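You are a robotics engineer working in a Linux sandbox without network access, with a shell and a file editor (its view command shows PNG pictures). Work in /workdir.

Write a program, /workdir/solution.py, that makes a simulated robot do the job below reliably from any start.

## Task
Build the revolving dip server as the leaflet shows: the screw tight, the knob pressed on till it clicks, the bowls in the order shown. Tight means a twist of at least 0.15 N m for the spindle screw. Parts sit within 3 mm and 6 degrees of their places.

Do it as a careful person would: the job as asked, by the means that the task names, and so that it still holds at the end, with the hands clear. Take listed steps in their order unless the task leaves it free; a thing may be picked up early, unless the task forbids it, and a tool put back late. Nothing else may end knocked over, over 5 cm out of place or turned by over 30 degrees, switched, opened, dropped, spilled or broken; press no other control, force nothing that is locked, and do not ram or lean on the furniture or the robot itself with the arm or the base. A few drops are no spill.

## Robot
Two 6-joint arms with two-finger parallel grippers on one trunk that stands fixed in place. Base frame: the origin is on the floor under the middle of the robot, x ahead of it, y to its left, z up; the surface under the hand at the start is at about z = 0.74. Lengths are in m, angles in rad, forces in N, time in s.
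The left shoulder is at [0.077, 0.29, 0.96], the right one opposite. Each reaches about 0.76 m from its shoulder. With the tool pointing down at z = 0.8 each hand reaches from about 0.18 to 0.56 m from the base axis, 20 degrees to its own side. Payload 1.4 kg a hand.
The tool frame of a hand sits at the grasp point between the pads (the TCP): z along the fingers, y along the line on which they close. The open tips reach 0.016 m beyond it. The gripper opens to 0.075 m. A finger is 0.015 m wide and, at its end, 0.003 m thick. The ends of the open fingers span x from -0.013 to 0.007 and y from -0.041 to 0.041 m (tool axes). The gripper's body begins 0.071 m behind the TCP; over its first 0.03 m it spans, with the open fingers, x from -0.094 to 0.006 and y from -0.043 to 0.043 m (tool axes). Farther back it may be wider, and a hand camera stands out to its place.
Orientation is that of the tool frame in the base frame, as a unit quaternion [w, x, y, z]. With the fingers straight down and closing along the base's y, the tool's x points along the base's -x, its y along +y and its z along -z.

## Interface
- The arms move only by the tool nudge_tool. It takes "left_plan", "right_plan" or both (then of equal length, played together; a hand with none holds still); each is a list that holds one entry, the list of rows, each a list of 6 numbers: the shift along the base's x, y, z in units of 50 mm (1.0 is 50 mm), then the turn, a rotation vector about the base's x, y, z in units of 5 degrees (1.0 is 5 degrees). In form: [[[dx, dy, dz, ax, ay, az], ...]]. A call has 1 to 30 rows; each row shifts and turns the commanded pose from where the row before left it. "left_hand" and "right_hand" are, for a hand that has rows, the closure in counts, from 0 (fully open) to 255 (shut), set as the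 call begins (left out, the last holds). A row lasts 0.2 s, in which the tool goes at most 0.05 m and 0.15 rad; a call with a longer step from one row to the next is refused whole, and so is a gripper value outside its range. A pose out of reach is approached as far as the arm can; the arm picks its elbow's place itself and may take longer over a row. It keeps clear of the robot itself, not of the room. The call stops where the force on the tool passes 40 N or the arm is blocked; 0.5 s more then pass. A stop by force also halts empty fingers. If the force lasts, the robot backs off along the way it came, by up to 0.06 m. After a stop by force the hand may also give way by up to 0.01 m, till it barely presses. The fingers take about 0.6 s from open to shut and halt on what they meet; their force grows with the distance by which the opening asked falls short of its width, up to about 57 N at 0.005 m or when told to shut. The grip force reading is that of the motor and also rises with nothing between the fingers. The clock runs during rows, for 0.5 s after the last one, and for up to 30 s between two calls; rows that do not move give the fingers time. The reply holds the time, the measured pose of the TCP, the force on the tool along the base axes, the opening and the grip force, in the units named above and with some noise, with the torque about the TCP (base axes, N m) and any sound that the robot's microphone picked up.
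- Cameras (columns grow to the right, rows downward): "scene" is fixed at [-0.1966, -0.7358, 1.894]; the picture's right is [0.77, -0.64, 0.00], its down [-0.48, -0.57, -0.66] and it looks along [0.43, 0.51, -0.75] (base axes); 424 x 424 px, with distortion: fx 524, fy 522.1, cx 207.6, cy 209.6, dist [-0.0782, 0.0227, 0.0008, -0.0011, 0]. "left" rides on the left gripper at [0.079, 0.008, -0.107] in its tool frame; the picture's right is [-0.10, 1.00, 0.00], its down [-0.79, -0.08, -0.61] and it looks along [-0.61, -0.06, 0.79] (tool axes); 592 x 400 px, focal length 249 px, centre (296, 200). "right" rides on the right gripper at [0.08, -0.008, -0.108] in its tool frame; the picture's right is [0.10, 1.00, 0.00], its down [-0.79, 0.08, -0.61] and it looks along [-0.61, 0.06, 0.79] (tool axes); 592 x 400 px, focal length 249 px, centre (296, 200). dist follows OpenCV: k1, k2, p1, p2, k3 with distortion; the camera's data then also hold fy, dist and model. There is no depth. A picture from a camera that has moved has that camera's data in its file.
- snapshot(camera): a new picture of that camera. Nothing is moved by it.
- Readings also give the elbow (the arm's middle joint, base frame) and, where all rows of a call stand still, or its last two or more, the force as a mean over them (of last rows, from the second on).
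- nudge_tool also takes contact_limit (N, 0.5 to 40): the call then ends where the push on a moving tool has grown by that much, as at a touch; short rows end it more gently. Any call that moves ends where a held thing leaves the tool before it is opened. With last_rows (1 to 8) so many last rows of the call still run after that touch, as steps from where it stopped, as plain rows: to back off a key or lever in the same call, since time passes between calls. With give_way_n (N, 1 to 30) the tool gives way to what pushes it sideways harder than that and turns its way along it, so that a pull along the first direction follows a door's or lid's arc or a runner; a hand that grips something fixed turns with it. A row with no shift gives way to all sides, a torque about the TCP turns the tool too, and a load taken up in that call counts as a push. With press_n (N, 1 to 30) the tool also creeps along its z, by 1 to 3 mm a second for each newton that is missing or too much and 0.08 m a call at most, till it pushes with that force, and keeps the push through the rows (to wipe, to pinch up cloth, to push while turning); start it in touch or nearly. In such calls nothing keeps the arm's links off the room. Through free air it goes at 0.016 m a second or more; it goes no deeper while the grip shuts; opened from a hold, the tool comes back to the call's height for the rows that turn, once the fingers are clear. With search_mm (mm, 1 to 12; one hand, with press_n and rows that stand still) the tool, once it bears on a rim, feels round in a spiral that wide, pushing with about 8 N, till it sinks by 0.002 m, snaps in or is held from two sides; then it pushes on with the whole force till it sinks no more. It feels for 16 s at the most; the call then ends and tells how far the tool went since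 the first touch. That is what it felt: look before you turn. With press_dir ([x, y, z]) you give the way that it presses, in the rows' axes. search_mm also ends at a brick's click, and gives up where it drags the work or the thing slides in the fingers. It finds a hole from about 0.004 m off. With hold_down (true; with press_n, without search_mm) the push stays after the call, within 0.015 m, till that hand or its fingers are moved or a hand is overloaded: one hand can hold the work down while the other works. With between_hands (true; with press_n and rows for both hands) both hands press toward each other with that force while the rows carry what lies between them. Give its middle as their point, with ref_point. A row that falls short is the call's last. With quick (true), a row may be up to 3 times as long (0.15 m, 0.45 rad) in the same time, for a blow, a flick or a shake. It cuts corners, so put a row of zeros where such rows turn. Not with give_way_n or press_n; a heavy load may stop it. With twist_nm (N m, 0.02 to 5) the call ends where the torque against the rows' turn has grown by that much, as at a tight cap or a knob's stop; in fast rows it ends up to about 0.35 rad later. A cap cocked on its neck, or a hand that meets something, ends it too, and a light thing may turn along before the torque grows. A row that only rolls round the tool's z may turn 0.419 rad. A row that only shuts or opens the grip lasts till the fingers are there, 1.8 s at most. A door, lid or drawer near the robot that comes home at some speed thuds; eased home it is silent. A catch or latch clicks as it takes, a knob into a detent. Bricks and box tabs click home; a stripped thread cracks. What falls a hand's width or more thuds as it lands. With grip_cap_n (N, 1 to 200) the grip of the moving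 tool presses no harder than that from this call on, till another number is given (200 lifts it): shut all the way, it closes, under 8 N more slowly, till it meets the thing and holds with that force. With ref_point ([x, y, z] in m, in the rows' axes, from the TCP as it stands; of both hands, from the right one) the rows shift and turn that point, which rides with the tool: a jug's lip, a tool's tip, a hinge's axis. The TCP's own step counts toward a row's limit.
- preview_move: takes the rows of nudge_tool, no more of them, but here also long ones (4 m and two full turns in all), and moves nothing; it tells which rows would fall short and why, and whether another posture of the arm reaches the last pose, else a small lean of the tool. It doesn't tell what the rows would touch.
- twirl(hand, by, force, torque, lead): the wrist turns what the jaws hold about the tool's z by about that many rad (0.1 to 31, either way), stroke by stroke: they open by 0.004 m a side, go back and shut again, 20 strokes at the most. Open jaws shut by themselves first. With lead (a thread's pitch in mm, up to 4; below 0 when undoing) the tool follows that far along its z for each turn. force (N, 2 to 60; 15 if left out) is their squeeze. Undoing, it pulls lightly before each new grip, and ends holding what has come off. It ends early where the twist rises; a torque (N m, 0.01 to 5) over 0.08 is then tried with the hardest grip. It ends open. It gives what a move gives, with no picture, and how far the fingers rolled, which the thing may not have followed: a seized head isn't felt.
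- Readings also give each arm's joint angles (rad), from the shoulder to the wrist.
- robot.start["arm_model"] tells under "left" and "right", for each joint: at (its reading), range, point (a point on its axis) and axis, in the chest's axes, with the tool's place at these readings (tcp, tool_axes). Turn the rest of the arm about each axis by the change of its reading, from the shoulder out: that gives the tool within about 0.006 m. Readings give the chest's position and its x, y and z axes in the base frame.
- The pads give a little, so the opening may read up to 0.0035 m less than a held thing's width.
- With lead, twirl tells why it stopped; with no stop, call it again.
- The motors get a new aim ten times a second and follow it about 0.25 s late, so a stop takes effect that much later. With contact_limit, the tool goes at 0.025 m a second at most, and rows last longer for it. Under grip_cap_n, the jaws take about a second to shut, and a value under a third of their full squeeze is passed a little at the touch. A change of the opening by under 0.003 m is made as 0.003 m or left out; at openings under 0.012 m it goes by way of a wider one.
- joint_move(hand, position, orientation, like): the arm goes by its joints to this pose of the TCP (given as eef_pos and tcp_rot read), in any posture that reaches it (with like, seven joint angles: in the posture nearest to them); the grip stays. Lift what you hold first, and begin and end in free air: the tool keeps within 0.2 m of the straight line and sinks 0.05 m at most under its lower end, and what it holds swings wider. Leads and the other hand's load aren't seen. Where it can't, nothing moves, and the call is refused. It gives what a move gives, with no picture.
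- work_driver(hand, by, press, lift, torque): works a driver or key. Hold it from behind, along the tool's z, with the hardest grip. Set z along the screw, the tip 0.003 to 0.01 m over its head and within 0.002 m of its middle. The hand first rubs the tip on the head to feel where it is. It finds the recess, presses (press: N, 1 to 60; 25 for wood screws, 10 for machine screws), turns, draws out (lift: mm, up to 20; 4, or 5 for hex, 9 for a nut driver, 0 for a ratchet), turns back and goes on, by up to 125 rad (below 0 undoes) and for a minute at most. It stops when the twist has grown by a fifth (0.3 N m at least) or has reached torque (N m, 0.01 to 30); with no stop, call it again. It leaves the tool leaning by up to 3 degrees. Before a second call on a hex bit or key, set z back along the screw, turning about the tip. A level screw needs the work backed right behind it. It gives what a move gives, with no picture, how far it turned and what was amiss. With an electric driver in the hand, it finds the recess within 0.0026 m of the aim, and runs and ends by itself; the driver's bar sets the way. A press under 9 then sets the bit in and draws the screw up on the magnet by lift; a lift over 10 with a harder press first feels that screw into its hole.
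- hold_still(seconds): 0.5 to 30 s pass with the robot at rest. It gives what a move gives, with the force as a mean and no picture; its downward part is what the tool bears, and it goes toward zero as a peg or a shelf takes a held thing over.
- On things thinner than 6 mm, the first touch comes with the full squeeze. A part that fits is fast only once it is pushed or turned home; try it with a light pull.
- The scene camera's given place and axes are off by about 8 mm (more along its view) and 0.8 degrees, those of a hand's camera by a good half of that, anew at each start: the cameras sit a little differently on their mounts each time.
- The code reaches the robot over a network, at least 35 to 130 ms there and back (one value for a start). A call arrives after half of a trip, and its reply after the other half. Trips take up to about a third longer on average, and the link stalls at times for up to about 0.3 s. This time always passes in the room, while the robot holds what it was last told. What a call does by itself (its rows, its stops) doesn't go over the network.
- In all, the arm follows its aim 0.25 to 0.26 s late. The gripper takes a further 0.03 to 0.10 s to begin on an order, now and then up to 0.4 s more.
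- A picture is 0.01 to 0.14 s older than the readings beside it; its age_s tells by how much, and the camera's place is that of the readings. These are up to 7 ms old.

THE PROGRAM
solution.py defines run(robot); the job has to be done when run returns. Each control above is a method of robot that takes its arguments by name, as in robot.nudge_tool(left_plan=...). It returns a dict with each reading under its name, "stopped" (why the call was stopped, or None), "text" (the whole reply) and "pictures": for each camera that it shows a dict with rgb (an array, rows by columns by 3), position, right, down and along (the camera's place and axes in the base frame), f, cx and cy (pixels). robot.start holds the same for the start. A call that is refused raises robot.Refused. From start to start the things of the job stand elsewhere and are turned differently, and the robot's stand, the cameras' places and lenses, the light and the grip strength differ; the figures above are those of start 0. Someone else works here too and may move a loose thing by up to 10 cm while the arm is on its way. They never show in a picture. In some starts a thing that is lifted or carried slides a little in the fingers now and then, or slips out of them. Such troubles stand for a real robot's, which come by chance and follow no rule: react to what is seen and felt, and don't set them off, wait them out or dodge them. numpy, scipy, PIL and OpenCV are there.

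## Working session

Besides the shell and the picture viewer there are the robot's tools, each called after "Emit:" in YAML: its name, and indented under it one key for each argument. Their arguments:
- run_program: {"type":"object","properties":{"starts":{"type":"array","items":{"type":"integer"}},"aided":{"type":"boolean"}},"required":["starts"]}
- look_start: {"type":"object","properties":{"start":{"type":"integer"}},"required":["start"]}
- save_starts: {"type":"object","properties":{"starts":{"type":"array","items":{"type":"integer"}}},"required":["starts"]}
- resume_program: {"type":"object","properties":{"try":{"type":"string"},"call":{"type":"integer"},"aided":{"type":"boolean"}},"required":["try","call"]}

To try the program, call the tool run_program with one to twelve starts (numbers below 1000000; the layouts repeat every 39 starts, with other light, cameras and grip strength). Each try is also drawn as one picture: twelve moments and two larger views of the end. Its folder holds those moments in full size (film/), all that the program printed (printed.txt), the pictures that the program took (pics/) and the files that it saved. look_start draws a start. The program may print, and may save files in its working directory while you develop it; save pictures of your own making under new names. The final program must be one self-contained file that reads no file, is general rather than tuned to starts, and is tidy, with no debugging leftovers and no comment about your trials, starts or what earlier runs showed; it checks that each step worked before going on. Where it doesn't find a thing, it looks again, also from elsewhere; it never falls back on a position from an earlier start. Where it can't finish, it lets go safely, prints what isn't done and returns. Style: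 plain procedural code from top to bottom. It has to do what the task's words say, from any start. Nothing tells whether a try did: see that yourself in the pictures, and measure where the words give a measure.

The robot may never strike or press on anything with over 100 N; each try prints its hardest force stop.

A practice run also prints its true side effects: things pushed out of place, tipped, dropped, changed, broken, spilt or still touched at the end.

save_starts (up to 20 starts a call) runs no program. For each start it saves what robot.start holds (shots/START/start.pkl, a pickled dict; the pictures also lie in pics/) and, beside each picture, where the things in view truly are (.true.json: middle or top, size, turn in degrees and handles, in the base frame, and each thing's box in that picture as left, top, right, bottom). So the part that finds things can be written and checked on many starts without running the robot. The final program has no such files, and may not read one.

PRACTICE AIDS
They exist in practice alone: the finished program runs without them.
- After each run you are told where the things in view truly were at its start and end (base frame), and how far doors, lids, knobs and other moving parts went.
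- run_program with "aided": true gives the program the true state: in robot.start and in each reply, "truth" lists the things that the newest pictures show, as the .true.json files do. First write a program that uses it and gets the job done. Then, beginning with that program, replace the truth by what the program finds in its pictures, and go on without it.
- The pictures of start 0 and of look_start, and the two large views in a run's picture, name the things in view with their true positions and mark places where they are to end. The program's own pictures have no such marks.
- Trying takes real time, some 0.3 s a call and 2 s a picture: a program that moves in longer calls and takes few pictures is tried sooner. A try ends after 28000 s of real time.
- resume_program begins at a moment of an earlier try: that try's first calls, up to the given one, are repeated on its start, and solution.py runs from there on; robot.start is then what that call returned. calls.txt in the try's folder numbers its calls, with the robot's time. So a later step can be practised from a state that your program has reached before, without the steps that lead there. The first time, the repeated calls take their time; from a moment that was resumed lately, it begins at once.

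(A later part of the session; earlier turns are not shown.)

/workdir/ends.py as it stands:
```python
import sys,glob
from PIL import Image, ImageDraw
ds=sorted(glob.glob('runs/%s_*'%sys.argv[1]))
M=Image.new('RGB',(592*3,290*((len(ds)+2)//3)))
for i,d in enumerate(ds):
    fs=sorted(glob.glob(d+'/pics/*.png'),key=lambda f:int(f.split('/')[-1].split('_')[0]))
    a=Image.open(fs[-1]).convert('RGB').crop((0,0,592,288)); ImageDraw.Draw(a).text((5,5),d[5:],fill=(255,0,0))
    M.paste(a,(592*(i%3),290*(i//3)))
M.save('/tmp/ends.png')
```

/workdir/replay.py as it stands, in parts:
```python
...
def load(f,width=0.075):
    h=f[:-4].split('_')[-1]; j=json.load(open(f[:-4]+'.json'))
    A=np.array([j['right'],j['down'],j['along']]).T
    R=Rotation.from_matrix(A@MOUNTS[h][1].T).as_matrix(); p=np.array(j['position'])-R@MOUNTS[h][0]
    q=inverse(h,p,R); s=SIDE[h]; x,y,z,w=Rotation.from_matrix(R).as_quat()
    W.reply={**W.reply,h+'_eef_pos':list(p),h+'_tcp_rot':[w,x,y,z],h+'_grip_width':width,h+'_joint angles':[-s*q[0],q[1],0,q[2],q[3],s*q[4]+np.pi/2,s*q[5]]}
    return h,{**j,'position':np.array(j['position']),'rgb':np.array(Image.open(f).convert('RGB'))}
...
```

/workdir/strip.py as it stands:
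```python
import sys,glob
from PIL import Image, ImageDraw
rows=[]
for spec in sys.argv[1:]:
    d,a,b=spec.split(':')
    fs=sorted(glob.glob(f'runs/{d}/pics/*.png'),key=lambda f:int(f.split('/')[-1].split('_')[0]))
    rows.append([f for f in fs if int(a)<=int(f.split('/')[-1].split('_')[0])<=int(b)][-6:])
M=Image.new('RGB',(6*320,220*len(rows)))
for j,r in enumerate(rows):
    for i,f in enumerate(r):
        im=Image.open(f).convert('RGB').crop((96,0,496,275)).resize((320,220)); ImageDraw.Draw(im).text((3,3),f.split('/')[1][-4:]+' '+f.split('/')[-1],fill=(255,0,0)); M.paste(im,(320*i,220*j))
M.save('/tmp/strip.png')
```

View /tmp/strip.png

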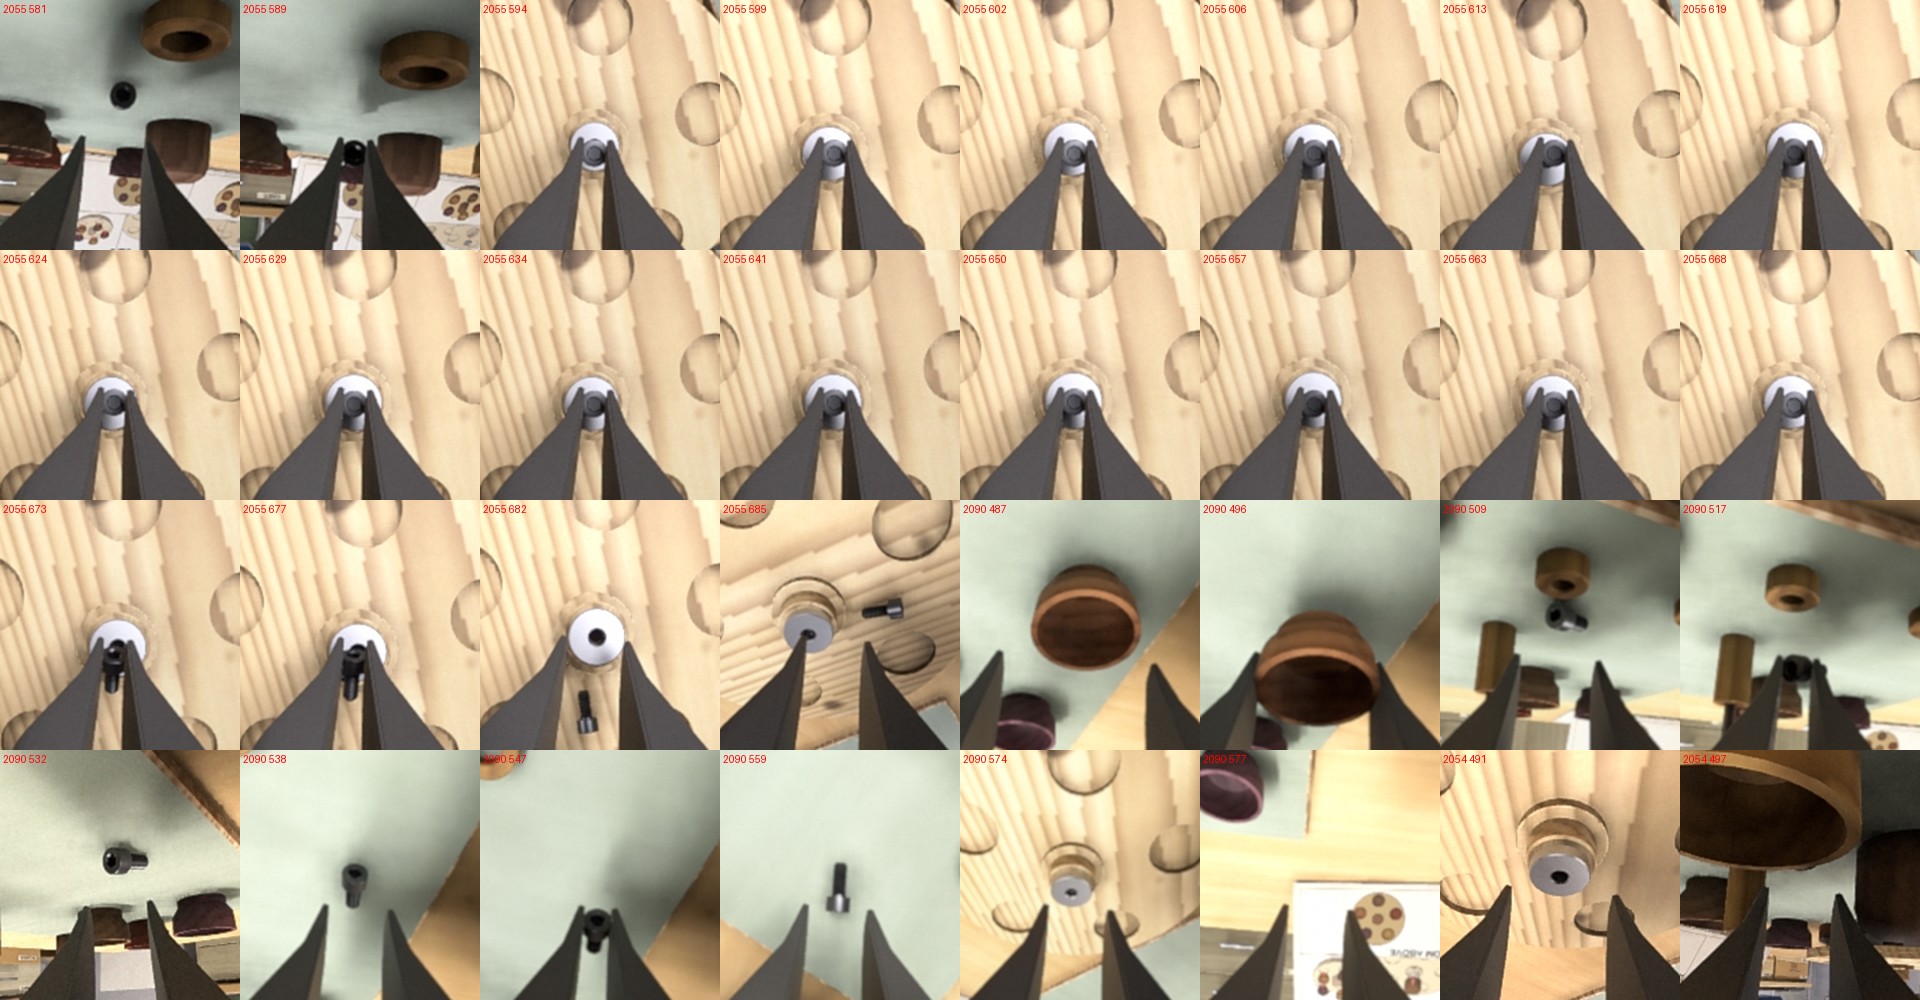

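Emit:
run_program:
  starts: [2060,2061,2062,2063,2065,2066,2069,2072,2077,2080]

```text
start 2060: the program ran to its end; ended at 1461 s after 947 calls; force stops 0; side effects: none; picture: runs/051_start2060/film.png
truly, at the start (base frame, m): server base middle [0.511, -0.059, 0.772], turned -9.0 degrees; ball glide middle [0.42, 0.415, 0.751], turned 180.0 degrees; ball glide middle [0.386, 0.345, 0.759], turned -135.0 degrees; ball glide middle [0.376, 0.239, 0.759], turned -30.0 degrees; ball glide middle [0.392, 0.192, 0.759], turned -90.0 degrees; ball glide middle [0.402, 0.114, 0.759], turned -95.0 degrees; ball glide middle [0.418, 0.233, 0.759], turned 35.0 degrees; spindle bush middle [0.386, -0.43, 0.772], turned 3.0 degrees; server top middle [0.568, 0.255, 0.765], turned -90.0 degrees; stepped washer middle [0.405, -0.31, 0.759], turned -90.0 degrees; walnut dip bowl middle [0.563, -0.355, 0.764], turned 83.0 degrees; cherry dip bowl middle [0.655, -0.435, 0.764], turned -90.0 degrees; purpleheart dip bowl middle [0.655, -0.255, 0.764], turned -90.0 degrees; oak dip bowl middle [0.482, -0.479, 0.764], turned -132.0 degrees; padauk dip bowl middle [0.655, -0.345, 0.764], turned -90.0 degrees; spindle screw middle [0.445, -0.278, 0.754], turned -89.0 degrees
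truly, at the end (base frame, m): server base middle [0.43, 0.007, 0.772], turned -9.0 degrees; server top middle [0.43, 0.008, 0.791], turned -121.0 degrees; stepped washer middle [0.43, 0.008, 0.81], turned -57.0 degrees; walnut dip bowl middle [0.446, 0.086, 0.796], turned -157.0 degrees; cherry dip bowl middle [0.36, 0.05, 0.796], turned -61.0 degrees; purpleheart dip bowl middle [0.37, -0.044, 0.796], turned -46.0 degrees; oak dip bowl middle [0.461, -0.065, 0.796], turned -104.0 degrees; padauk dip bowl middle [0.509, 0.015, 0.796], turned -45.0 degrees; spindle screw middle [0.43, 0.007, 0.809], turned 107.0 degrees; dome knob middle [0.43, 0.008, 0.815], turned 121.0 degrees; blue tee hex key middle [0.482, -0.39, 0.797], turned -90.0 degrees; second server parts board middle [0.53, -0.34, 0.764], turned -90.0 degrees; first server parts board middle [0.53, 0.25, 0.744], turned -90.0 degrees
The dip server is built.

start 2061: the program ran to its end; ended at 1261 s after 833 calls; force stops 0; side effects: none; picture: runs/051_start2061/film.png
truly, at the start (base frame, m): server base middle [0.452, 0.114, 0.772], turned -70.0 degrees; ball glide middle [0.263, 0.53, 0.759], turned 26.0 degrees; ball glide middle [0.25, 0.437, 0.759], turned 71.0 degrees; ball glide middle [0.234, 0.397, 0.759], turned -89.0 degrees; ball glide middle [0.248, 0.323, 0.759], turned 68.0 degrees; ball glide middle [0.245, 0.27, 0.759], turned 179.0 degrees; ball glide middle [0.29, 0.28, 0.759], turned -89.0 degrees; spindle bush middle [0.286, -0.057, 0.772], turned 146.0 degrees; server top middle [0.489, 0.461, 0.765], turned 95.0 degrees; stepped washer middle [0.266, -0.16, 0.759], turned -92.0 degrees; walnut dip bowl middle [0.43, -0.201, 0.764], turned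 -92.0 degrees; cherry dip bowl middle [0.263, -0.29, 0.764], turned -56.0 degrees; purpleheart dip bowl middle [0.539, -0.067, 0.764], turned -97.0 degrees; oak dip bowl middle [0.392, -0.33, 0.764], turned -158.0 degrees; padauk dip bowl middle [0.501, -0.274, 0.764], turned -96.0 degrees; spindle screw middle [0.335, -0.132, 0.754], turned 118.0 degrees
truly, at the end (base frame, m): server base middle [0.395, 0.057, 0.772], turned -65.0 degrees; server top middle [0.396, 0.057, 0.791], turned 49.0 degrees; stepped washer middle [0.396, 0.057, 0.81], turned -72.0 degrees; walnut dip bowl middle [0.465, 0.099, 0.796], turned 28.0 degrees; cherry dip bowl middle [0.378, 0.136, 0.796], turned -57.0 degrees; purpleheart dip bowl middle [0.316, 0.065, 0.796], turned -68.0 degrees; oak dip bowl middle [0.363, -0.016, 0.796], turned -114.0 degrees; padauk dip bowl middle [0.455, 0.004, 0.796], turned -64.0 degrees; spindle screw middle [0.395, 0.057, 0.809], turned 1.0 degrees; dome knob middle [0.396, 0.057, 0.815], turned 47.0 degrees; blue tee hex key middle [0.34, -0.243, 0.797], turned -92.0 degrees; first server parts board middle [0.372, 0.399, 0.744], turned -89.0 degrees; second server parts board middle [0.39, -0.194, 0.764], turned -92.0 degrees
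The dip server is built.

start 2062: the program ran to its end; ended at 1289 s after 844 calls; force stops 0; side effects: none; picture: runs/051_start2062/film.png
truly, at the start (base frame, m): server base middle [0.589, -0.037, 0.772], turned 73.0 degrees; ball glide middle [0.411, 0.37, 0.759], turned 88.0 degrees; ball glide middle [0.373, 0.323, 0.759], turned 44.0 degrees; ball glide middle [0.392, 0.25, 0.759], turned -90.0 degrees; ball glide middle [0.392, 0.192, 0.759], turned -90.0 degrees; ball glide middle [0.5, 0.136, 0.759], turned 170.0 degrees; ball glide middle [0.568, 0.128, 0.759], turned 101.0 degrees; spindle bush middle [0.445, -0.239, 0.772], turned -120.0 degrees; server top middle [0.603, 0.334, 0.765], turned -15.0 degrees; stepped washer middle [0.405, -0.31, 0.759], turned -90.0 degrees; walnut dip bowl middle [0.57, -0.345, 0.764], turned -90.0 degrees; cherry dip bowl middle [0.655, -0.435, 0.764], turned -90.0 degrees; purpleheart dip bowl middle [0.672, -0.21, 0.764], turned -113.0 degrees; oak dip bowl middle [0.559, -0.476, 0.764], turned -105.0 degrees; padauk dip bowl middle [0.655, -0.345, 0.764], turned -90.0 degrees; spindle screw middle [0.427, -0.423, 0.754], turned -94.0 degrees
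truly, at the end (base frame, m): server base middle [0.425, 0.003, 0.772], turned 54.0 degrees; server top middle [0.426, 0.003, 0.791], turned -60.0 degrees; stepped washer middle [0.425, 0.003, 0.81], turned -43.0 degrees; walnut dip bowl middle [0.459, 0.077, 0.796], turned 14.0 degrees; cherry dip bowl middle [0.366, 0.057, 0.796], turned -61.0 degrees; purpleheart dip bowl middle [0.357, -0.036, 0.796], turned -85.0 degrees; oak dip bowl middle [0.441, -0.074, 0.796], turned -77.0 degrees; padauk dip bowl middle [0.504, -0.006, 0.796], turned -59.0 degrees; spindle screw middle [0.425, 0.003, 0.809], turned 11.0 degrees; blue tee hex key middle [0.482, -0.39, 0.797], turned -90.0 degrees; second server parts board middle [0.53, -0.34, 0.764], turned -90.0 degrees; first server parts board middle [0.53, 0.25, 0.744], turned -90.0 degrees; workshop drawing middle [0.39, 0.78, 0.88], its own corners [[0.478, 0.686, 0.88], [0.449, 0.894, 0.88], [0.302, 0.874, 0.88], [0.331, 0.666, 0.88]], 100% lying open; finishing pyramid middle [0.619, 0.657, 0.9], turned 90.0 degrees
The dip server is built.

start 2063: the program ran to its end; ended at 1332 s after 860 calls; force stops 0; side effects: none; picture: runs/051_start2063/film.png
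truly, at the start (base frame, m): server base middle [0.595, -0.044, 0.772], turned 86.0 degrees; ball glide middle [0.431, 0.347, 0.759], turned -78.0 degrees; ball glide middle [0.424, 0.31, 0.759], turned -89.0 degrees; ball glide middle [0.442, 0.259, 0.759], turned 121.0 degrees; ball glide middle [0.426, 0.195, 0.759], turned -89.0 degrees; ball glide middle [0.443, 0.116, 0.759], turned -36.0 degrees; ball glide middle [0.482, 0.136, 0.759], turned -89.0 degrees; spindle bush middle [0.506, -0.467, 0.772], turned 168.0 degrees; server top middle [0.601, 0.261, 0.765], turned -89.0 degrees; stepped washer middle [0.405, -0.319, 0.759], turned -89.0 degrees; walnut dip bowl middle [0.571, -0.351, 0.764], turned -89.0 degrees; cherry dip bowl middle [0.689, -0.469, 0.764], turned -175.0 degrees; purpleheart dip bowl middle [0.599, -0.259, 0.764], turned -174.0 degrees; oak dip bowl middle [0.588, -0.472, 0.764], turned 156.0 degrees; padauk dip bowl middle [0.656, -0.349, 0.764], turned -89.0 degrees; spindle screw middle [0.461, -0.272, 0.754], turned 131.0 degrees
truly, at the end (base frame, m): server base middle [0.434, 0.0, 0.772], turned 47.0 degrees; spindle bush middle [0.433, 0.0, 0.784], turned 161.0 degrees; server top middle [0.434, 0.0, 0.791], turned -134.0 degrees; stepped washer middle [0.433, 0.0, 0.81], turned -46.0 degrees; walnut dip bowl middle [0.47, 0.073, 0.796], turned 32.0 degrees; cherry dip bowl middle [0.376, 0.056, 0.796], turned -115.0 degrees; purpleheart dip bowl middle [0.363, -0.036, 0.796], turned -131.0 degrees; oak dip bowl middle [0.447, -0.079, 0.796], turned 171.0 degrees; padauk dip bowl middle [0.513, -0.011, 0.796], turned -59.0 degrees; spindle screw middle [0.434, 0.0, 0.809], turned 130.0 degrees; dome knob middle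 [0.434, 0.0, 0.815], turned 11.0 degrees; blue tee hex key middle [0.484, -0.396, 0.797], turned -91.0 degrees; second server parts board middle [0.531, -0.347, 0.764], turned -89.0 degrees; first server parts board middle [0.563, 0.255, 0.744], turned -89.0 degrees; finishing pyramid middle [0.619, 0.657, 0.9], turned 90.0 degrees
The dip server is built.

start 2065: the program ran to its end; ended at 1493 s after 976 calls; force stops 0; side effects: none; picture: runs/051_start2065/film.png
truly, at the start (base frame, m): server base middle [0.592, 0.047, 0.772], turned 98.0 degrees; ball glide middle [0.393, 0.432, 0.759], turned -77.0 degrees; ball glide middle [0.405, 0.376, 0.759], turned -77.0 degrees; ball glide middle [0.418, 0.32, 0.759], turned -77.0 degrees; ball glide middle [0.425, 0.273, 0.759], turned -126.0 degrees; ball glide middle [0.443, 0.208, 0.759], turned -77.0 degrees; ball glide middle [0.497, 0.217, 0.759], turned -77.0 degrees; spindle bush middle [0.52, -0.154, 0.772], turned -168.0 degrees; server top middle [0.588, 0.363, 0.765], turned -77.0 degrees; stepped washer middle [0.401, -0.265, 0.759], turned -88.0 degrees; walnut dip bowl middle [0.566, -0.229, 0.764], turned 138.0 degrees; cherry dip bowl middle [0.659, -0.398, 0.764], turned 80.0 degrees; purpleheart dip bowl middle [0.649, -0.202, 0.764], turned -88.0 degrees; oak dip bowl middle [0.575, -0.395, 0.764], turned -83.0 degrees; padauk dip bowl middle [0.654, -0.314, 0.764], turned 146.0 degrees; spindle screw middle [0.498, -0.231, 0.754], turned 103.0 degrees
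truly, at the end (base frame, m): server base middle [0.43, 0.047, 0.772], turned 94.0 degrees; server top middle [0.43, 0.048, 0.791], turned -104.0 degrees; stepped washer middle [0.431, 0.047, 0.81], turned -60.0 degrees; walnut dip bowl middle [0.424, 0.128, 0.796], turned -177.0 degrees; cherry dip bowl middle [0.352, 0.068, 0.796], turned 168.0 degrees; purpleheart dip bowl middle [0.387, -0.02, 0.796], turned -63.0 degrees; oak dip bowl middle [0.481, -0.014, 0.796], turned -55.0 degrees; padauk dip bowl middle [0.503, 0.077, 0.796], turned -138.0 degrees; spindle screw middle [0.43, 0.047, 0.809], turned -40.0 degrees; dome knob middle [0.43, 0.048, 0.815], turned 91.0 degrees; blue tee hex key middle [0.481, -0.343, 0.797], turned -88.0 degrees; second server parts board middle [0.527, -0.291, 0.764], turned -88.0 degrees; first server parts board middle [0.552, 0.35, 0.744], turned -77.0 degrees; finishing pyramid middle [0.619, 0.707, 0.9], turned 90.0 degrees
The dip server is built.

start 2066: the program ran to its end; ended at 1651 s after 1130 calls; force stops 0; side effects: none; picture: runs/051_start2066/film.png
truly, at the start (base frame, m): server base middle [0.496, 0.103, 0.772], turned -173.0 degrees; ball glide middle [0.375, 0.538, 0.759], turned 19.0 degrees; ball glide middle [0.511, 0.273, 0.759], turned -173.0 degrees; ball glide middle [0.392, 0.4, 0.759], turned -90.0 degrees; ball glide middle [0.392, 0.342, 0.759], turned -90.0 degrees; ball glide middle [0.392, 0.285, 0.759], turned -90.0 degrees; ball glide middle [0.604, 0.283, 0.759], turned 120.0 degrees; spindle bush middle [0.38, -0.101, 0.772], turned -155.0 degrees; server top middle [0.584, 0.478, 0.765], turned -140.0 degrees; stepped washer middle [0.405, -0.16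, 0.759], turned -90.0 degrees; walnut dip bowl middle [0.582, -0.124, 0.764], turned 163.0 degrees; cherry dip bowl middle [0.655, -0.285, 0.764], turned -90.0 degrees; purpleheart dip bowl middle [0.683, -0.095, 0.764], turned -62.0 degrees; oak dip bowl middle [0.403, -0.283, 0.764], turned -103.0 degrees; padauk dip bowl middle [0.655, -0.195, 0.764], turned -90.0 degrees; spindle screw middle [0.499, -0.128, 0.754], turned 33.0 degrees
truly, at the end (base frame, m): server base middle [0.418, 0.057, 0.772], turned -167.0 degrees; server top middle [0.419, 0.058, 0.791], turned 178.0 degrees; walnut dip bowl middle [0.422, 0.139, 0.796], turned 87.0 degrees; cherry dip bowl middle [0.344, 0.086, 0.796], turned -47.0 degrees; purpleheart dip bowl middle [0.369, -0.004, 0.796], turned -32.0 degrees; oak dip bowl middle [0.463, -0.008, 0.796], turned -60.0 degrees; padauk dip bowl middle [0.495, 0.079, 0.796], turned -29.0 degrees; dome knob middle [0.419, 0.058, 0.815], turned 46.0 degrees; blue tee hex key middle [0.481, -0.241, 0.797], turned -90.0 degrees; first server parts board middle [0.53, 0.4, 0.744], turned -90.0 degrees; second server parts board middle [0.53, -0.19, 0.764], turned -90.0 degrees
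The dip server is built.

start 2069: the program ran to its end; ended at 1332 s after 860 calls; force stops 0; side effects: none; picture: runs/051_start2069/film.png
truly, at the start (base frame, m): server base middle [0.535, 0.048, 0.772], turned 87.0 degrees; ball glide middle [0.359, 0.47, 0.759], turned -55.0 degrees; ball glide middle [0.328, 0.372, 0.759], turned 96.0 degrees; ball glide middle [0.401, 0.389, 0.759], turned 6.0 degrees; ball glide middle [0.356, 0.282, 0.759], turned -82.0 degrees; ball glide middle [0.394, 0.284, 0.759], turned 28.0 degrees; ball glide middle [0.419, 0.23, 0.759], turned -82.0 degrees; spindle bush middle [0.328, -0.346, 0.772], turned 176.0 degrees; server top middle [0.57, 0.342, 0.765], turned 95.0 degrees; stepped washer middle [0.355, -0.21, 0.759], turned -90.0 degrees; walnut dip bowl middle [0.52, -0.245, 0.764], turned -90.0 degrees; cherry dip bowl middle [0.616, -0.363, 0.764], turned -79.0 degrees; purpleheart dip bowl middle [0.599, -0.137, 0.764], turned -54.0 degrees; oak dip bowl middle [0.52, -0.335, 0.764], turned -90.0 degrees; padauk dip bowl middle [0.605, -0.245, 0.764], turned -90.0 degrees; spindle screw middle [0.459, -0.19, 0.754], turned -165.0 degrees
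truly, at the end (base frame, m): server base middle [0.411, 0.038, 0.772], turned 102.0 degrees; server top middle [0.411, 0.038, 0.791], turned 67.0 degrees; stepped washer middle [0.411, 0.039, 0.81], turned -105.0 degrees; walnut dip bowl middle [0.463, 0.099, 0.796], turned 16.0 degrees; cherry dip bowl middle [0.369, 0.107, 0.796], turned 1.0 degrees; purpleheart dip bowl middle [0.333, 0.021, 0.796], turned -25.0 degrees; oak dip bowl middle [0.404, -0.041, 0.796], turned -72.0 degrees; padauk dip bowl middle [0.485, 0.006, 0.796], turned -60.0 degrees; spindle screw middle [0.411, 0.038, 0.809], turned 2.0 degrees; dome knob middle [0.411, 0.038, 0.815], turned 147.0 degrees; blue tee hex key middle [0.432, -0.29, 0.797], turned -90.0 degrees; first server parts board middle [0.484, 0.359, 0.744], turned -82.0 degrees; second server parts board middle [0.48, -0.24, 0.764], turned -90.0 degrees
The dip server is built.

start 2072: the program ran to its end; ended at 1330 s after 888 calls; force stops 0; side effects: none; picture: runs/051_start2072/film.png
truly, at the start (base frame, m): server base middle [0.516, 0.112, 0.772], turned -26.0 degrees; ball glide middle [0.493, 0.32, 0.759], turned -5.0 degrees; ball glide middle [0.626, 0.359, 0.759], turned 165.0 degrees; ball glide middle [0.397, 0.334, 0.759], turned -65.0 degrees; ball glide middle [0.542, 0.333, 0.759], turned 69.0 degrees; ball glide middle [0.457, 0.325, 0.759], turned -88.0 degrees; ball glide middle [0.471, 0.276, 0.759], turned 170.0 degrees; spindle bush middle [0.349, -0.276, 0.772], turned 76.0 degrees; server top middle [0.482, 0.478, 0.765], turned 90.0 degrees; stepped washer middle [0.365, -0.162, 0.759], turned -88.0 degrees; walnut dip bowl middle [0.426, -0.116, 0.764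], turned 178.0 degrees; cherry dip bowl middle [0.626, -0.262, 0.764], turned 95.0 degrees; purpleheart dip bowl middle [0.543, -0.298, 0.764], turned 177.0 degrees; oak dip bowl middle [0.461, -0.319, 0.764], turned -88.0 degrees; padauk dip bowl middle [0.585, -0.19, 0.764], turned 91.0 degrees; spindle screw middle [0.369, -0.124, 0.754], turned -178.0 degrees
truly, at the end (base frame, m): server base middle [0.406, 0.057, 0.772], turned -17.0 degrees; server top middle [0.407, 0.057, 0.791], turned 31.0 degrees; walnut dip bowl middle [0.484, 0.075, 0.796], turned -169.0 degrees; cherry dip bowl middle [0.413, 0.137, 0.796], turned 126.0 degrees; purpleheart dip bowl middle [0.333, 0.088, 0.796], turned -138.0 degrees; oak dip bowl middle [0.354, -0.004, 0.796], turned 19.0 degrees; padauk dip bowl middle [0.448, -0.011, 0.796], turned 137.0 degrees; dome knob middle [0.407, 0.057, 0.815], turned -72.0 degrees; blue tee hex key middle [0.445, -0.239, 0.797], turned -88.0 degrees; first server parts board middle [0.48, 0.4, 0.744], turned -90.0 degrees; second server parts board middle [0.491, -0.187, 0.764], turned -88.0 degrees
The dip server is built.

start 2077: the program ran to its end; ended at 1349 s after 902 calls; force stops 0; side effects: none; picture: runs/051_start2077/film.png
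truly, at the start (base frame, m): server base middle [0.507, 0.111, 0.772], turned 91.0 degrees; ball glide middle [0.4, 0.512, 0.759], turned -81.0 degrees; ball glide middle [0.408, 0.465, 0.759], turned -35.0 degrees; ball glide middle [0.419, 0.399, 0.759], turned -81.0 degrees; ball glide middle [0.429, 0.342, 0.759], turned -81.0 degrees; ball glide middle [0.438, 0.285, 0.759], turned -81.0 degrees; ball glide middle [0.493, 0.291, 0.759], turned -81.0 degrees; spindle bush middle [0.443, -0.063, 0.772], turned 121.0 degrees; server top middle [0.592, 0.433, 0.765], turned -81.0 degrees; stepped washer middle [0.405, -0.16, 0.759], turned -90.0 degrees; walnut dip bowl middle [0.543, -0.165, 0.764], turned -168.0 degrees; cherry dip bowl middle [0.687, -0.275, 0.764], turned -160.0 degrees; purpleheart dip bowl middle [0.655, -0.105, 0.764], turned -90.0 degrees; oak dip bowl middle [0.588, -0.307, 0.764], turned 21.0 degrees; padauk dip bowl middle [0.655, -0.195, 0.764], turned -90.0 degrees; spindle screw middle [0.453, -0.114, 0.754], turned 102.0 degrees
truly, at the end (base frame, m): server base middle [0.424, 0.065, 0.772], turned 111.0 degrees; server top middle [0.425, 0.066, 0.791], turned -139.0 degrees; stepped washer middle [0.425, 0.066, 0.81], turned -77.0 degrees; walnut dip bowl middle [0.465, 0.135, 0.796], turned -93.0 degrees; cherry dip bowl middle [0.372, 0.126, 0.796], turned -115.0 degrees; purpleheart dip bowl middle [0.351, 0.034, 0.796], turned -62.0 degrees; oak dip bowl middle [0.432, -0.014, 0.796], turned 44.0 degrees; padauk dip bowl middle [0.502, 0.049, 0.796], turned -60.0 degrees; spindle screw middle [0.424, 0.065, 0.809], turned 22.0 degrees; dome knob middle [0.425, 0.066, 0.815], turned 113.0 degrees; blue tee hex key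 middle [0.482, -0.24, 0.797], turned -90.0 degrees; first server parts board middle [0.555, 0.421, 0.744], turned -81.0 degrees; second server parts board middle [0.53, -0.19, 0.764], turned -90.0 degrees
The dip server is built.

start 2080: the program ran to its end; ended at 1554 s after 963 calls; force stops 0; side effects: none; picture: runs/051_start2080/film.png
truly, at the start (base frame, m): server base middle [0.452, -0.049, 0.772], turned 3.0 degrees; ball glide middle [0.196, 0.203, 0.751], turned 91.0 degrees; ball glide middle [0.242, 0.307, 0.759], turned -90.0 degrees; ball glide middle [0.242, 0.25, 0.759], turned -90.0 degrees; ball glide middle [0.275, 0.173, 0.759], turned 36.0 degrees; ball glide middle [0.222, 0.123, 0.759], turned -72.0 degrees; ball glide middle [0.275, 0.128, 0.759], turned 80.0 degrees; spindle bush middle [0.225, -0.374, 0.772], turned -162.0 degrees; server top middle [0.433, 0.302, 0.765], turned -96.0 degrees; stepped washer middle [0.257, -0.304, 0.759], turned -91.0 degrees; walnut dip bowl middle [0.321, -0.291, 0.764], turned -28.0 degrees; cherry dip bowl middle [0.505, -0.433, 0.764], turned -91.0 degrees; purpleheart dip bowl middle [0.473, -0.257, 0.764], turned 51.0 degrees; oak dip bowl middle [0.38, -0.466, 0.764], turned 4.0 degrees; padauk dip bowl middle [0.506, -0.343, 0.764], turned -91.0 degrees; spindle screw middle [0.37, -0.371, 0.754], turned -168.0 degrees
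truly, at the end (base frame, m): server base middle [0.396, 0.01, 0.772], turned 3.0 degrees; server top middle [0.396, 0.009, 0.791], turned -146.0 degrees; stepped washer middle [0.396, 0.01, 0.81], turned -159.0 degrees; walnut dip bowl middle [0.446, 0.072, 0.796], turned 78.0 degrees; cherry dip bowl middle [0.351, 0.075, 0.796], turned -14.0 degrees; purpleheart dip bowl middle [0.318, -0.012, 0.796], turned 81.0 degrees; oak dip bowl middle [0.393, -0.07, 0.796], turned 49.0 degrees; padauk dip bowl middle [0.471, -0.019, 0.796], turned -61.0 degrees; spindle screw middle [0.396, 0.01, 0.809], turned -35.0 degrees; dome knob middle [0.396, 0.009, 0.814], turned -166.0 degrees; blue tee hex key middle [0.332, -0.387, 0.797], turned -83.0 degrees; second server parts board middle [0.381, -0.336, 0.764], turned -91.0 degrees; first server parts board middle [0.38, 0.252, 0.744], turned -90.0 degrees; finishing pyramid middle [0.469, 0.657, 0.9], turned 90.0 degrees; finishing pyramid middle [0.466, 0.726, 0.9], turned 115.0 degrees; workshop drawing middle [0.24, 0.78, 0.88], its own corners [[0.328, 0.686, 0.88], [0.299, 0.894, 0.88], [0.152, 0.874, 0.88], [0.181, 0.666, 0.88]], 100% lying open
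The dip server is built.
```

```bash
cd /workdir; cmp solution.py runs/051_start2080/solution.py && cmp solution.py runs/050_start2052/solution.py && echo same; python3 lint.py solution.py; grep -n "#" solution.py | grep -v "# ----" | cut -c1-170; python3 ends.py 051; python3 - <<'E'
import glob,json
for d in sorted(glob.glob('runs/05[01]_*')):
    fs=sorted(glob.glob(d+'/pics/*.json'),key=lambda f:int(f.split('/')[-1].split('_')[0]))
    z=[(int(f.split('/')[-1].split('_')[0]),json.load(open(f))['position'][2]) for f in fs if not f.split('/')[-1].startswith('000')]
    hi=[n for n,h in z if h>1.04 and n>150]
    starts=[n for i,n in enumerate(hi) if i==0 or n-hi[i-1]>25]
    print(d[5:],len(z),'searches near pictures',starts)
E
```

```text
same
unused top []
attrs never read []
2057 lines; over 130: [] over 120: 0
11:W = Bag()  # what the program knows about the robot and the table
260:RUN_UP = np.array([0.022, 0.04, 0.04, -0.08, -0.025, 0])  # each joint comes from the side that a descent keeps
435:WHITE = np.float32(60000)  # smoothed pictures are kept as whole numbers, to save memory
462:    view.rgb = view.rgb[:280].copy()  # lower down, a picture shows little but the hand
622:# an arm's errors in mrad and mm: six joint offsets, four sags, the camera's mount (six), the stand's shift and lean
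783:    W.barred, W.empty = [], []  # stances that have failed, and places where a part was sought in vain
818:# tiers: radius and height of the cylinders that hold a part.
819:# rests: the ways it can lie, as the lean of its axis in degrees and the height of its foot's middle.
820:# width, grip, force: the jaws' gap on it, where on its axis they take it (upright, lying), and how hard.
821:# seat, entry: height of its foot over the base's when it is fitted, and how far it goes in.
822:# topple: the slant in degrees from which it falls back on its foot.
848:# the bowls' woods in the leaflet's order, clockwise from above, with their pinkness, warmth and brightness
1241:    heights[:, abs(GRID_Y - W.middle[1]) > 0.585] = 0.885  # furniture beside the table
1252:PLAY = 0.014  # how much wider than a part the jaws open
1267:    solid = solid - 0.005 * rims  # a fingertip may come to rest on the edge of a board or a recess
1374:            # tilted further, the camera misses the base behind the bush, and the wrist is too soft to press the knob
1425:# where a part is tried next, in mm along and across the camera's view, if it has not gone in
1639:    # a part that touches down slides away from the camera, by so many mm
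1646:                return False  # it has turned so far in the fingers that the camera would come down on the server
1660:            lower(hand, height)  # it binds while it is held, and slides the rest of the way once it is let go
1669:            return False  # it has been levered round in the fingers and has to be taken anew
1670:        seen = seat.kind == "bowl" and come_to_seat(hand, seat, upright(hand, yaw))  # the top may have turned
1871:    if move.loose.kind == "knob" and apart(move.loose.p, W.base) < 0.008 and not move.goal:  # it only needs pressing
1949:PITCH, THREAD = 0.00125, 0.0067  # how far the screw goes down in a turn, and in all
050_start2052 167 searches near pictures []
050_start2053 182 searches near pictures [167]
050_start2054 183 searches near pictures [509]
050_start2055 216 searches near pictures [704]
050_start2056 153 searches near pictures []
050_start2057 165 searches near pictures []
050_start2058 157 searches near pictures []
050_start2059 192 searches near pictures [162]
050_start2064 159 searches near pictures []
050_start2090 190 searches near pictures [583]
051_start2060 162 searches near pictures []
051_start2061 154 searches near pictures []
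051_start2062 153 searches near pictures []
051_start2063 155 searches near pictures []
051_start2065 186 searches near pictures [171]
051_start2066 210 searches near pictures [1091]
051_start2069 158 searches near pictures []
051_start2072 162 searches near pictures []
051_start2077 164 searches near pictures []
051_start2080 165 searches near pictures []
```

View /tmp/ends.png

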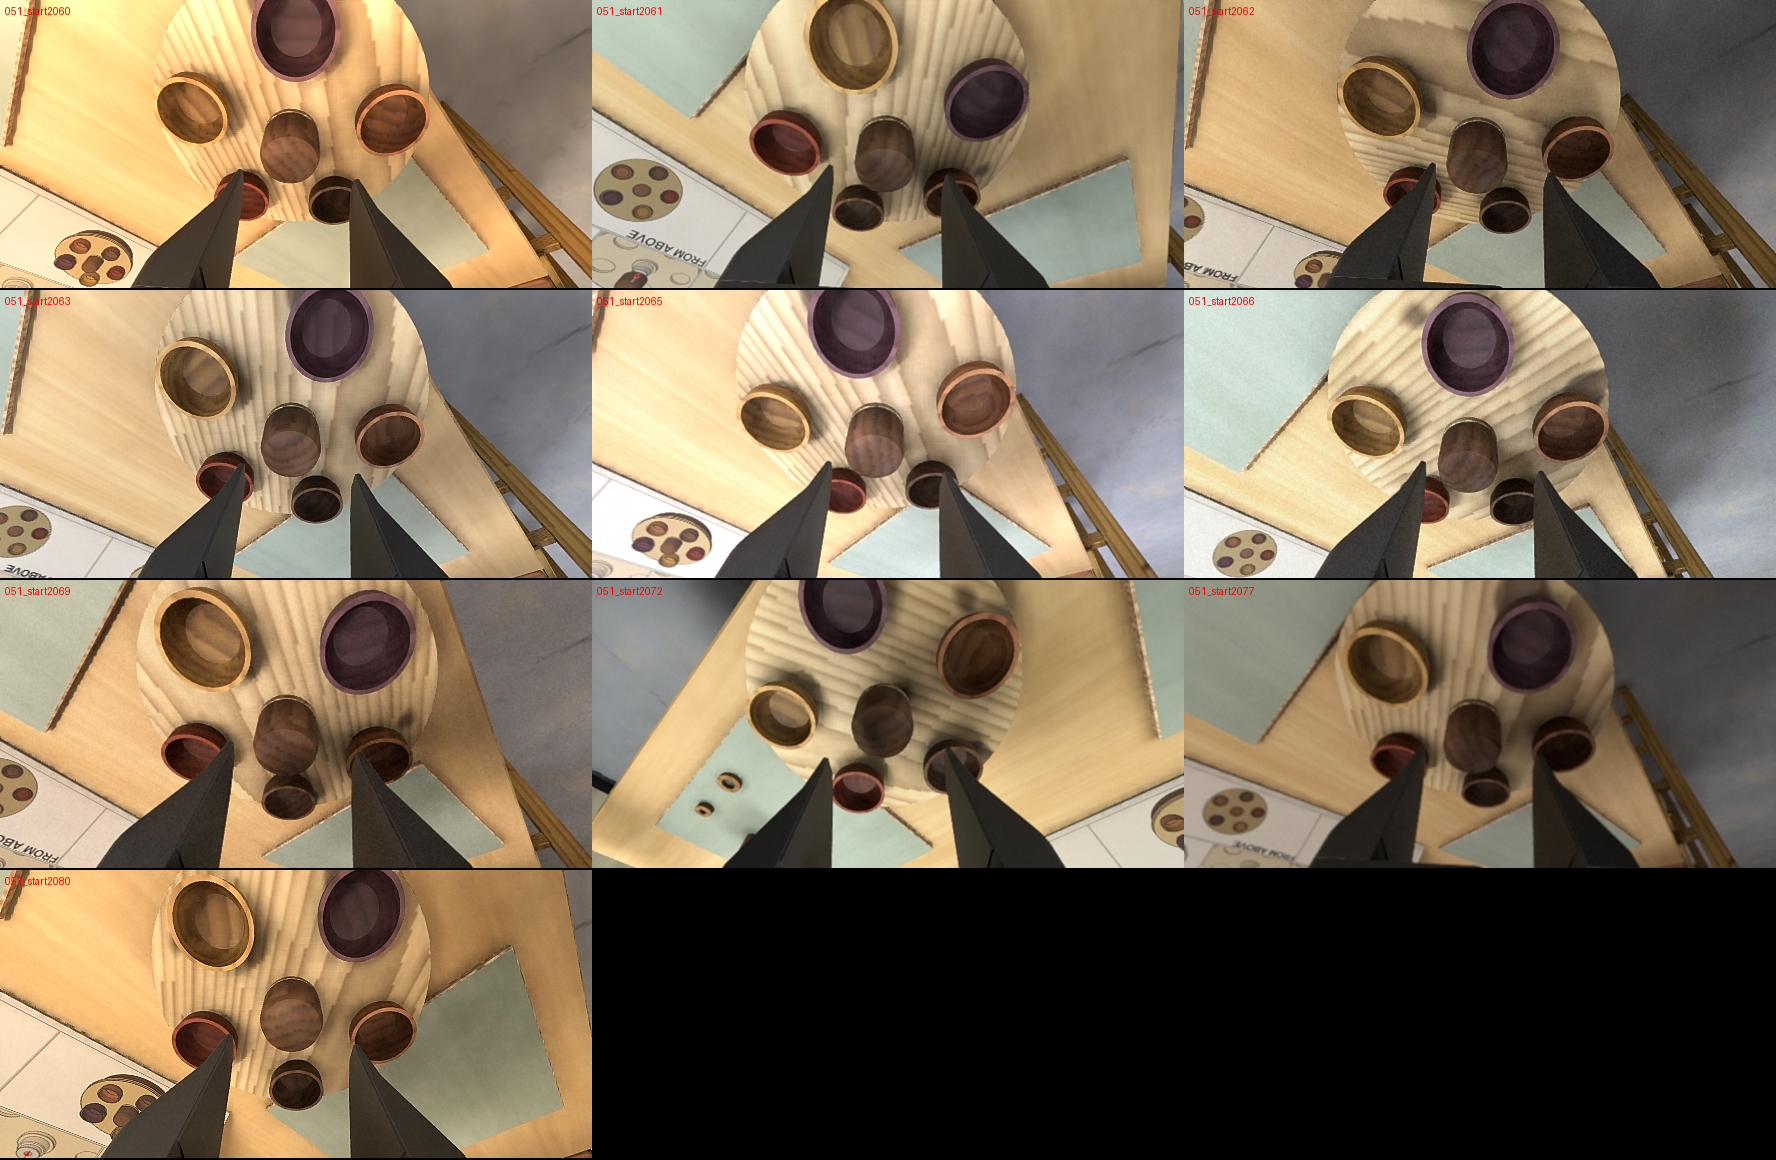

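```bash
cd /workdir; python3 strip.py 051_start2065:120:166 051_start2066:985:1050 051_start2066:1050:1086 050_start2090:530:578
```

```text
(no output)
```

View /tmp/strip.png

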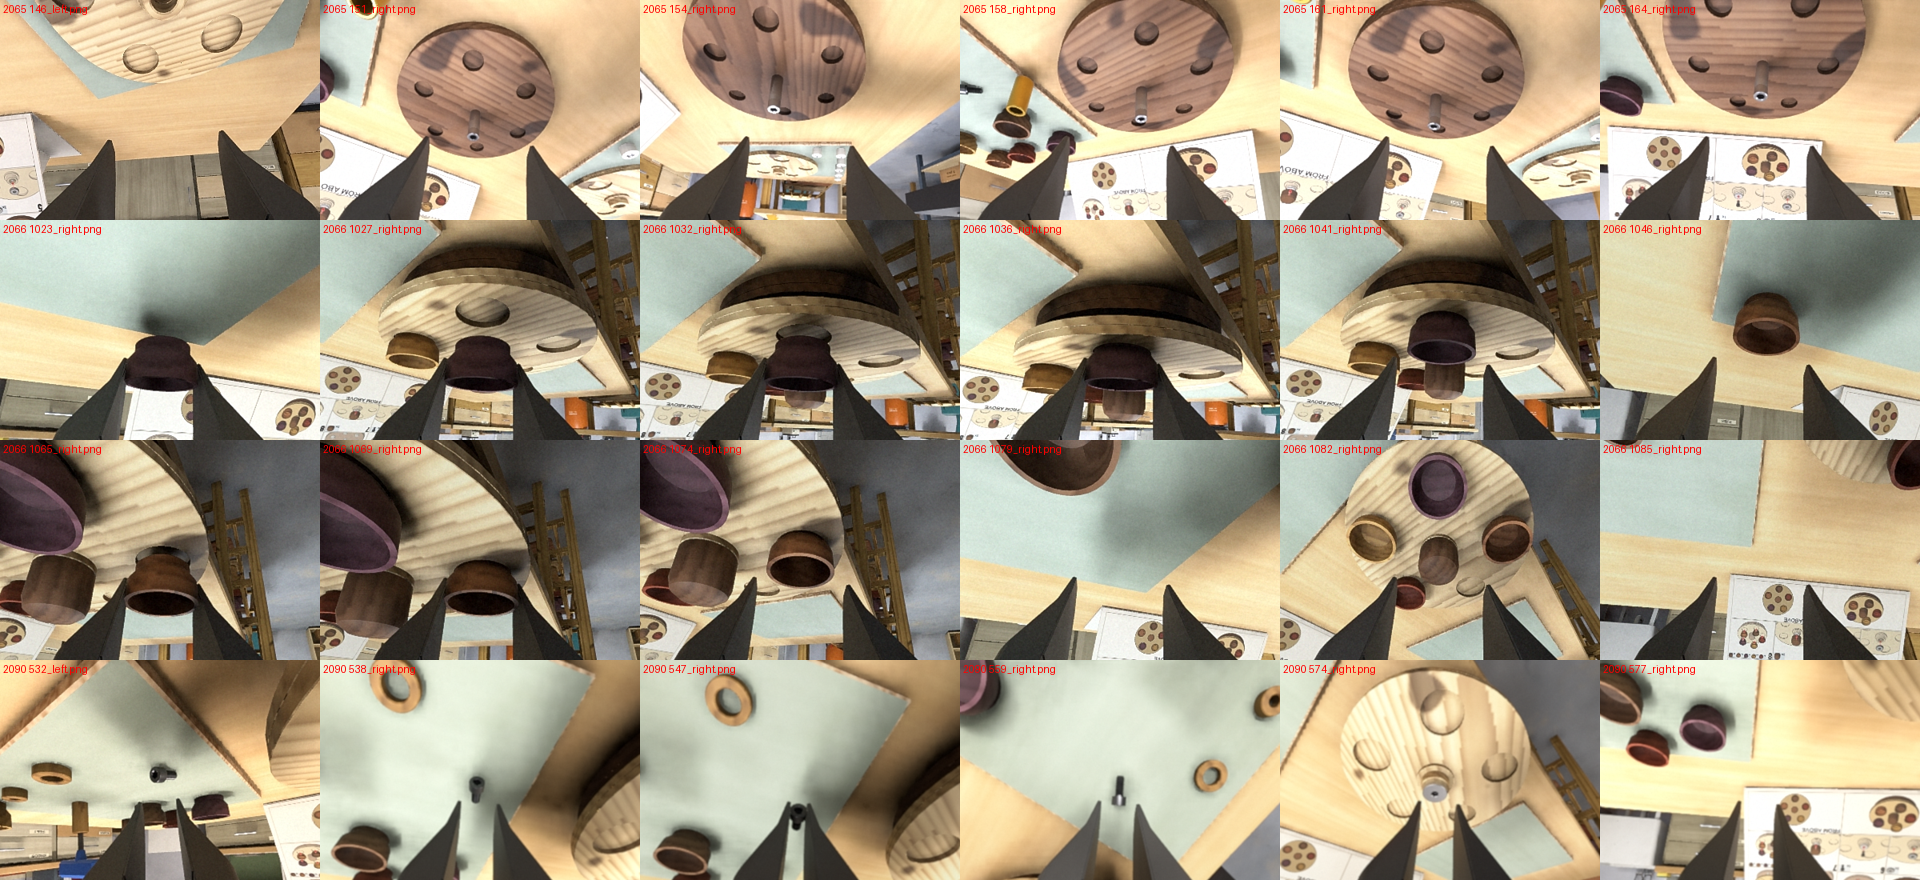

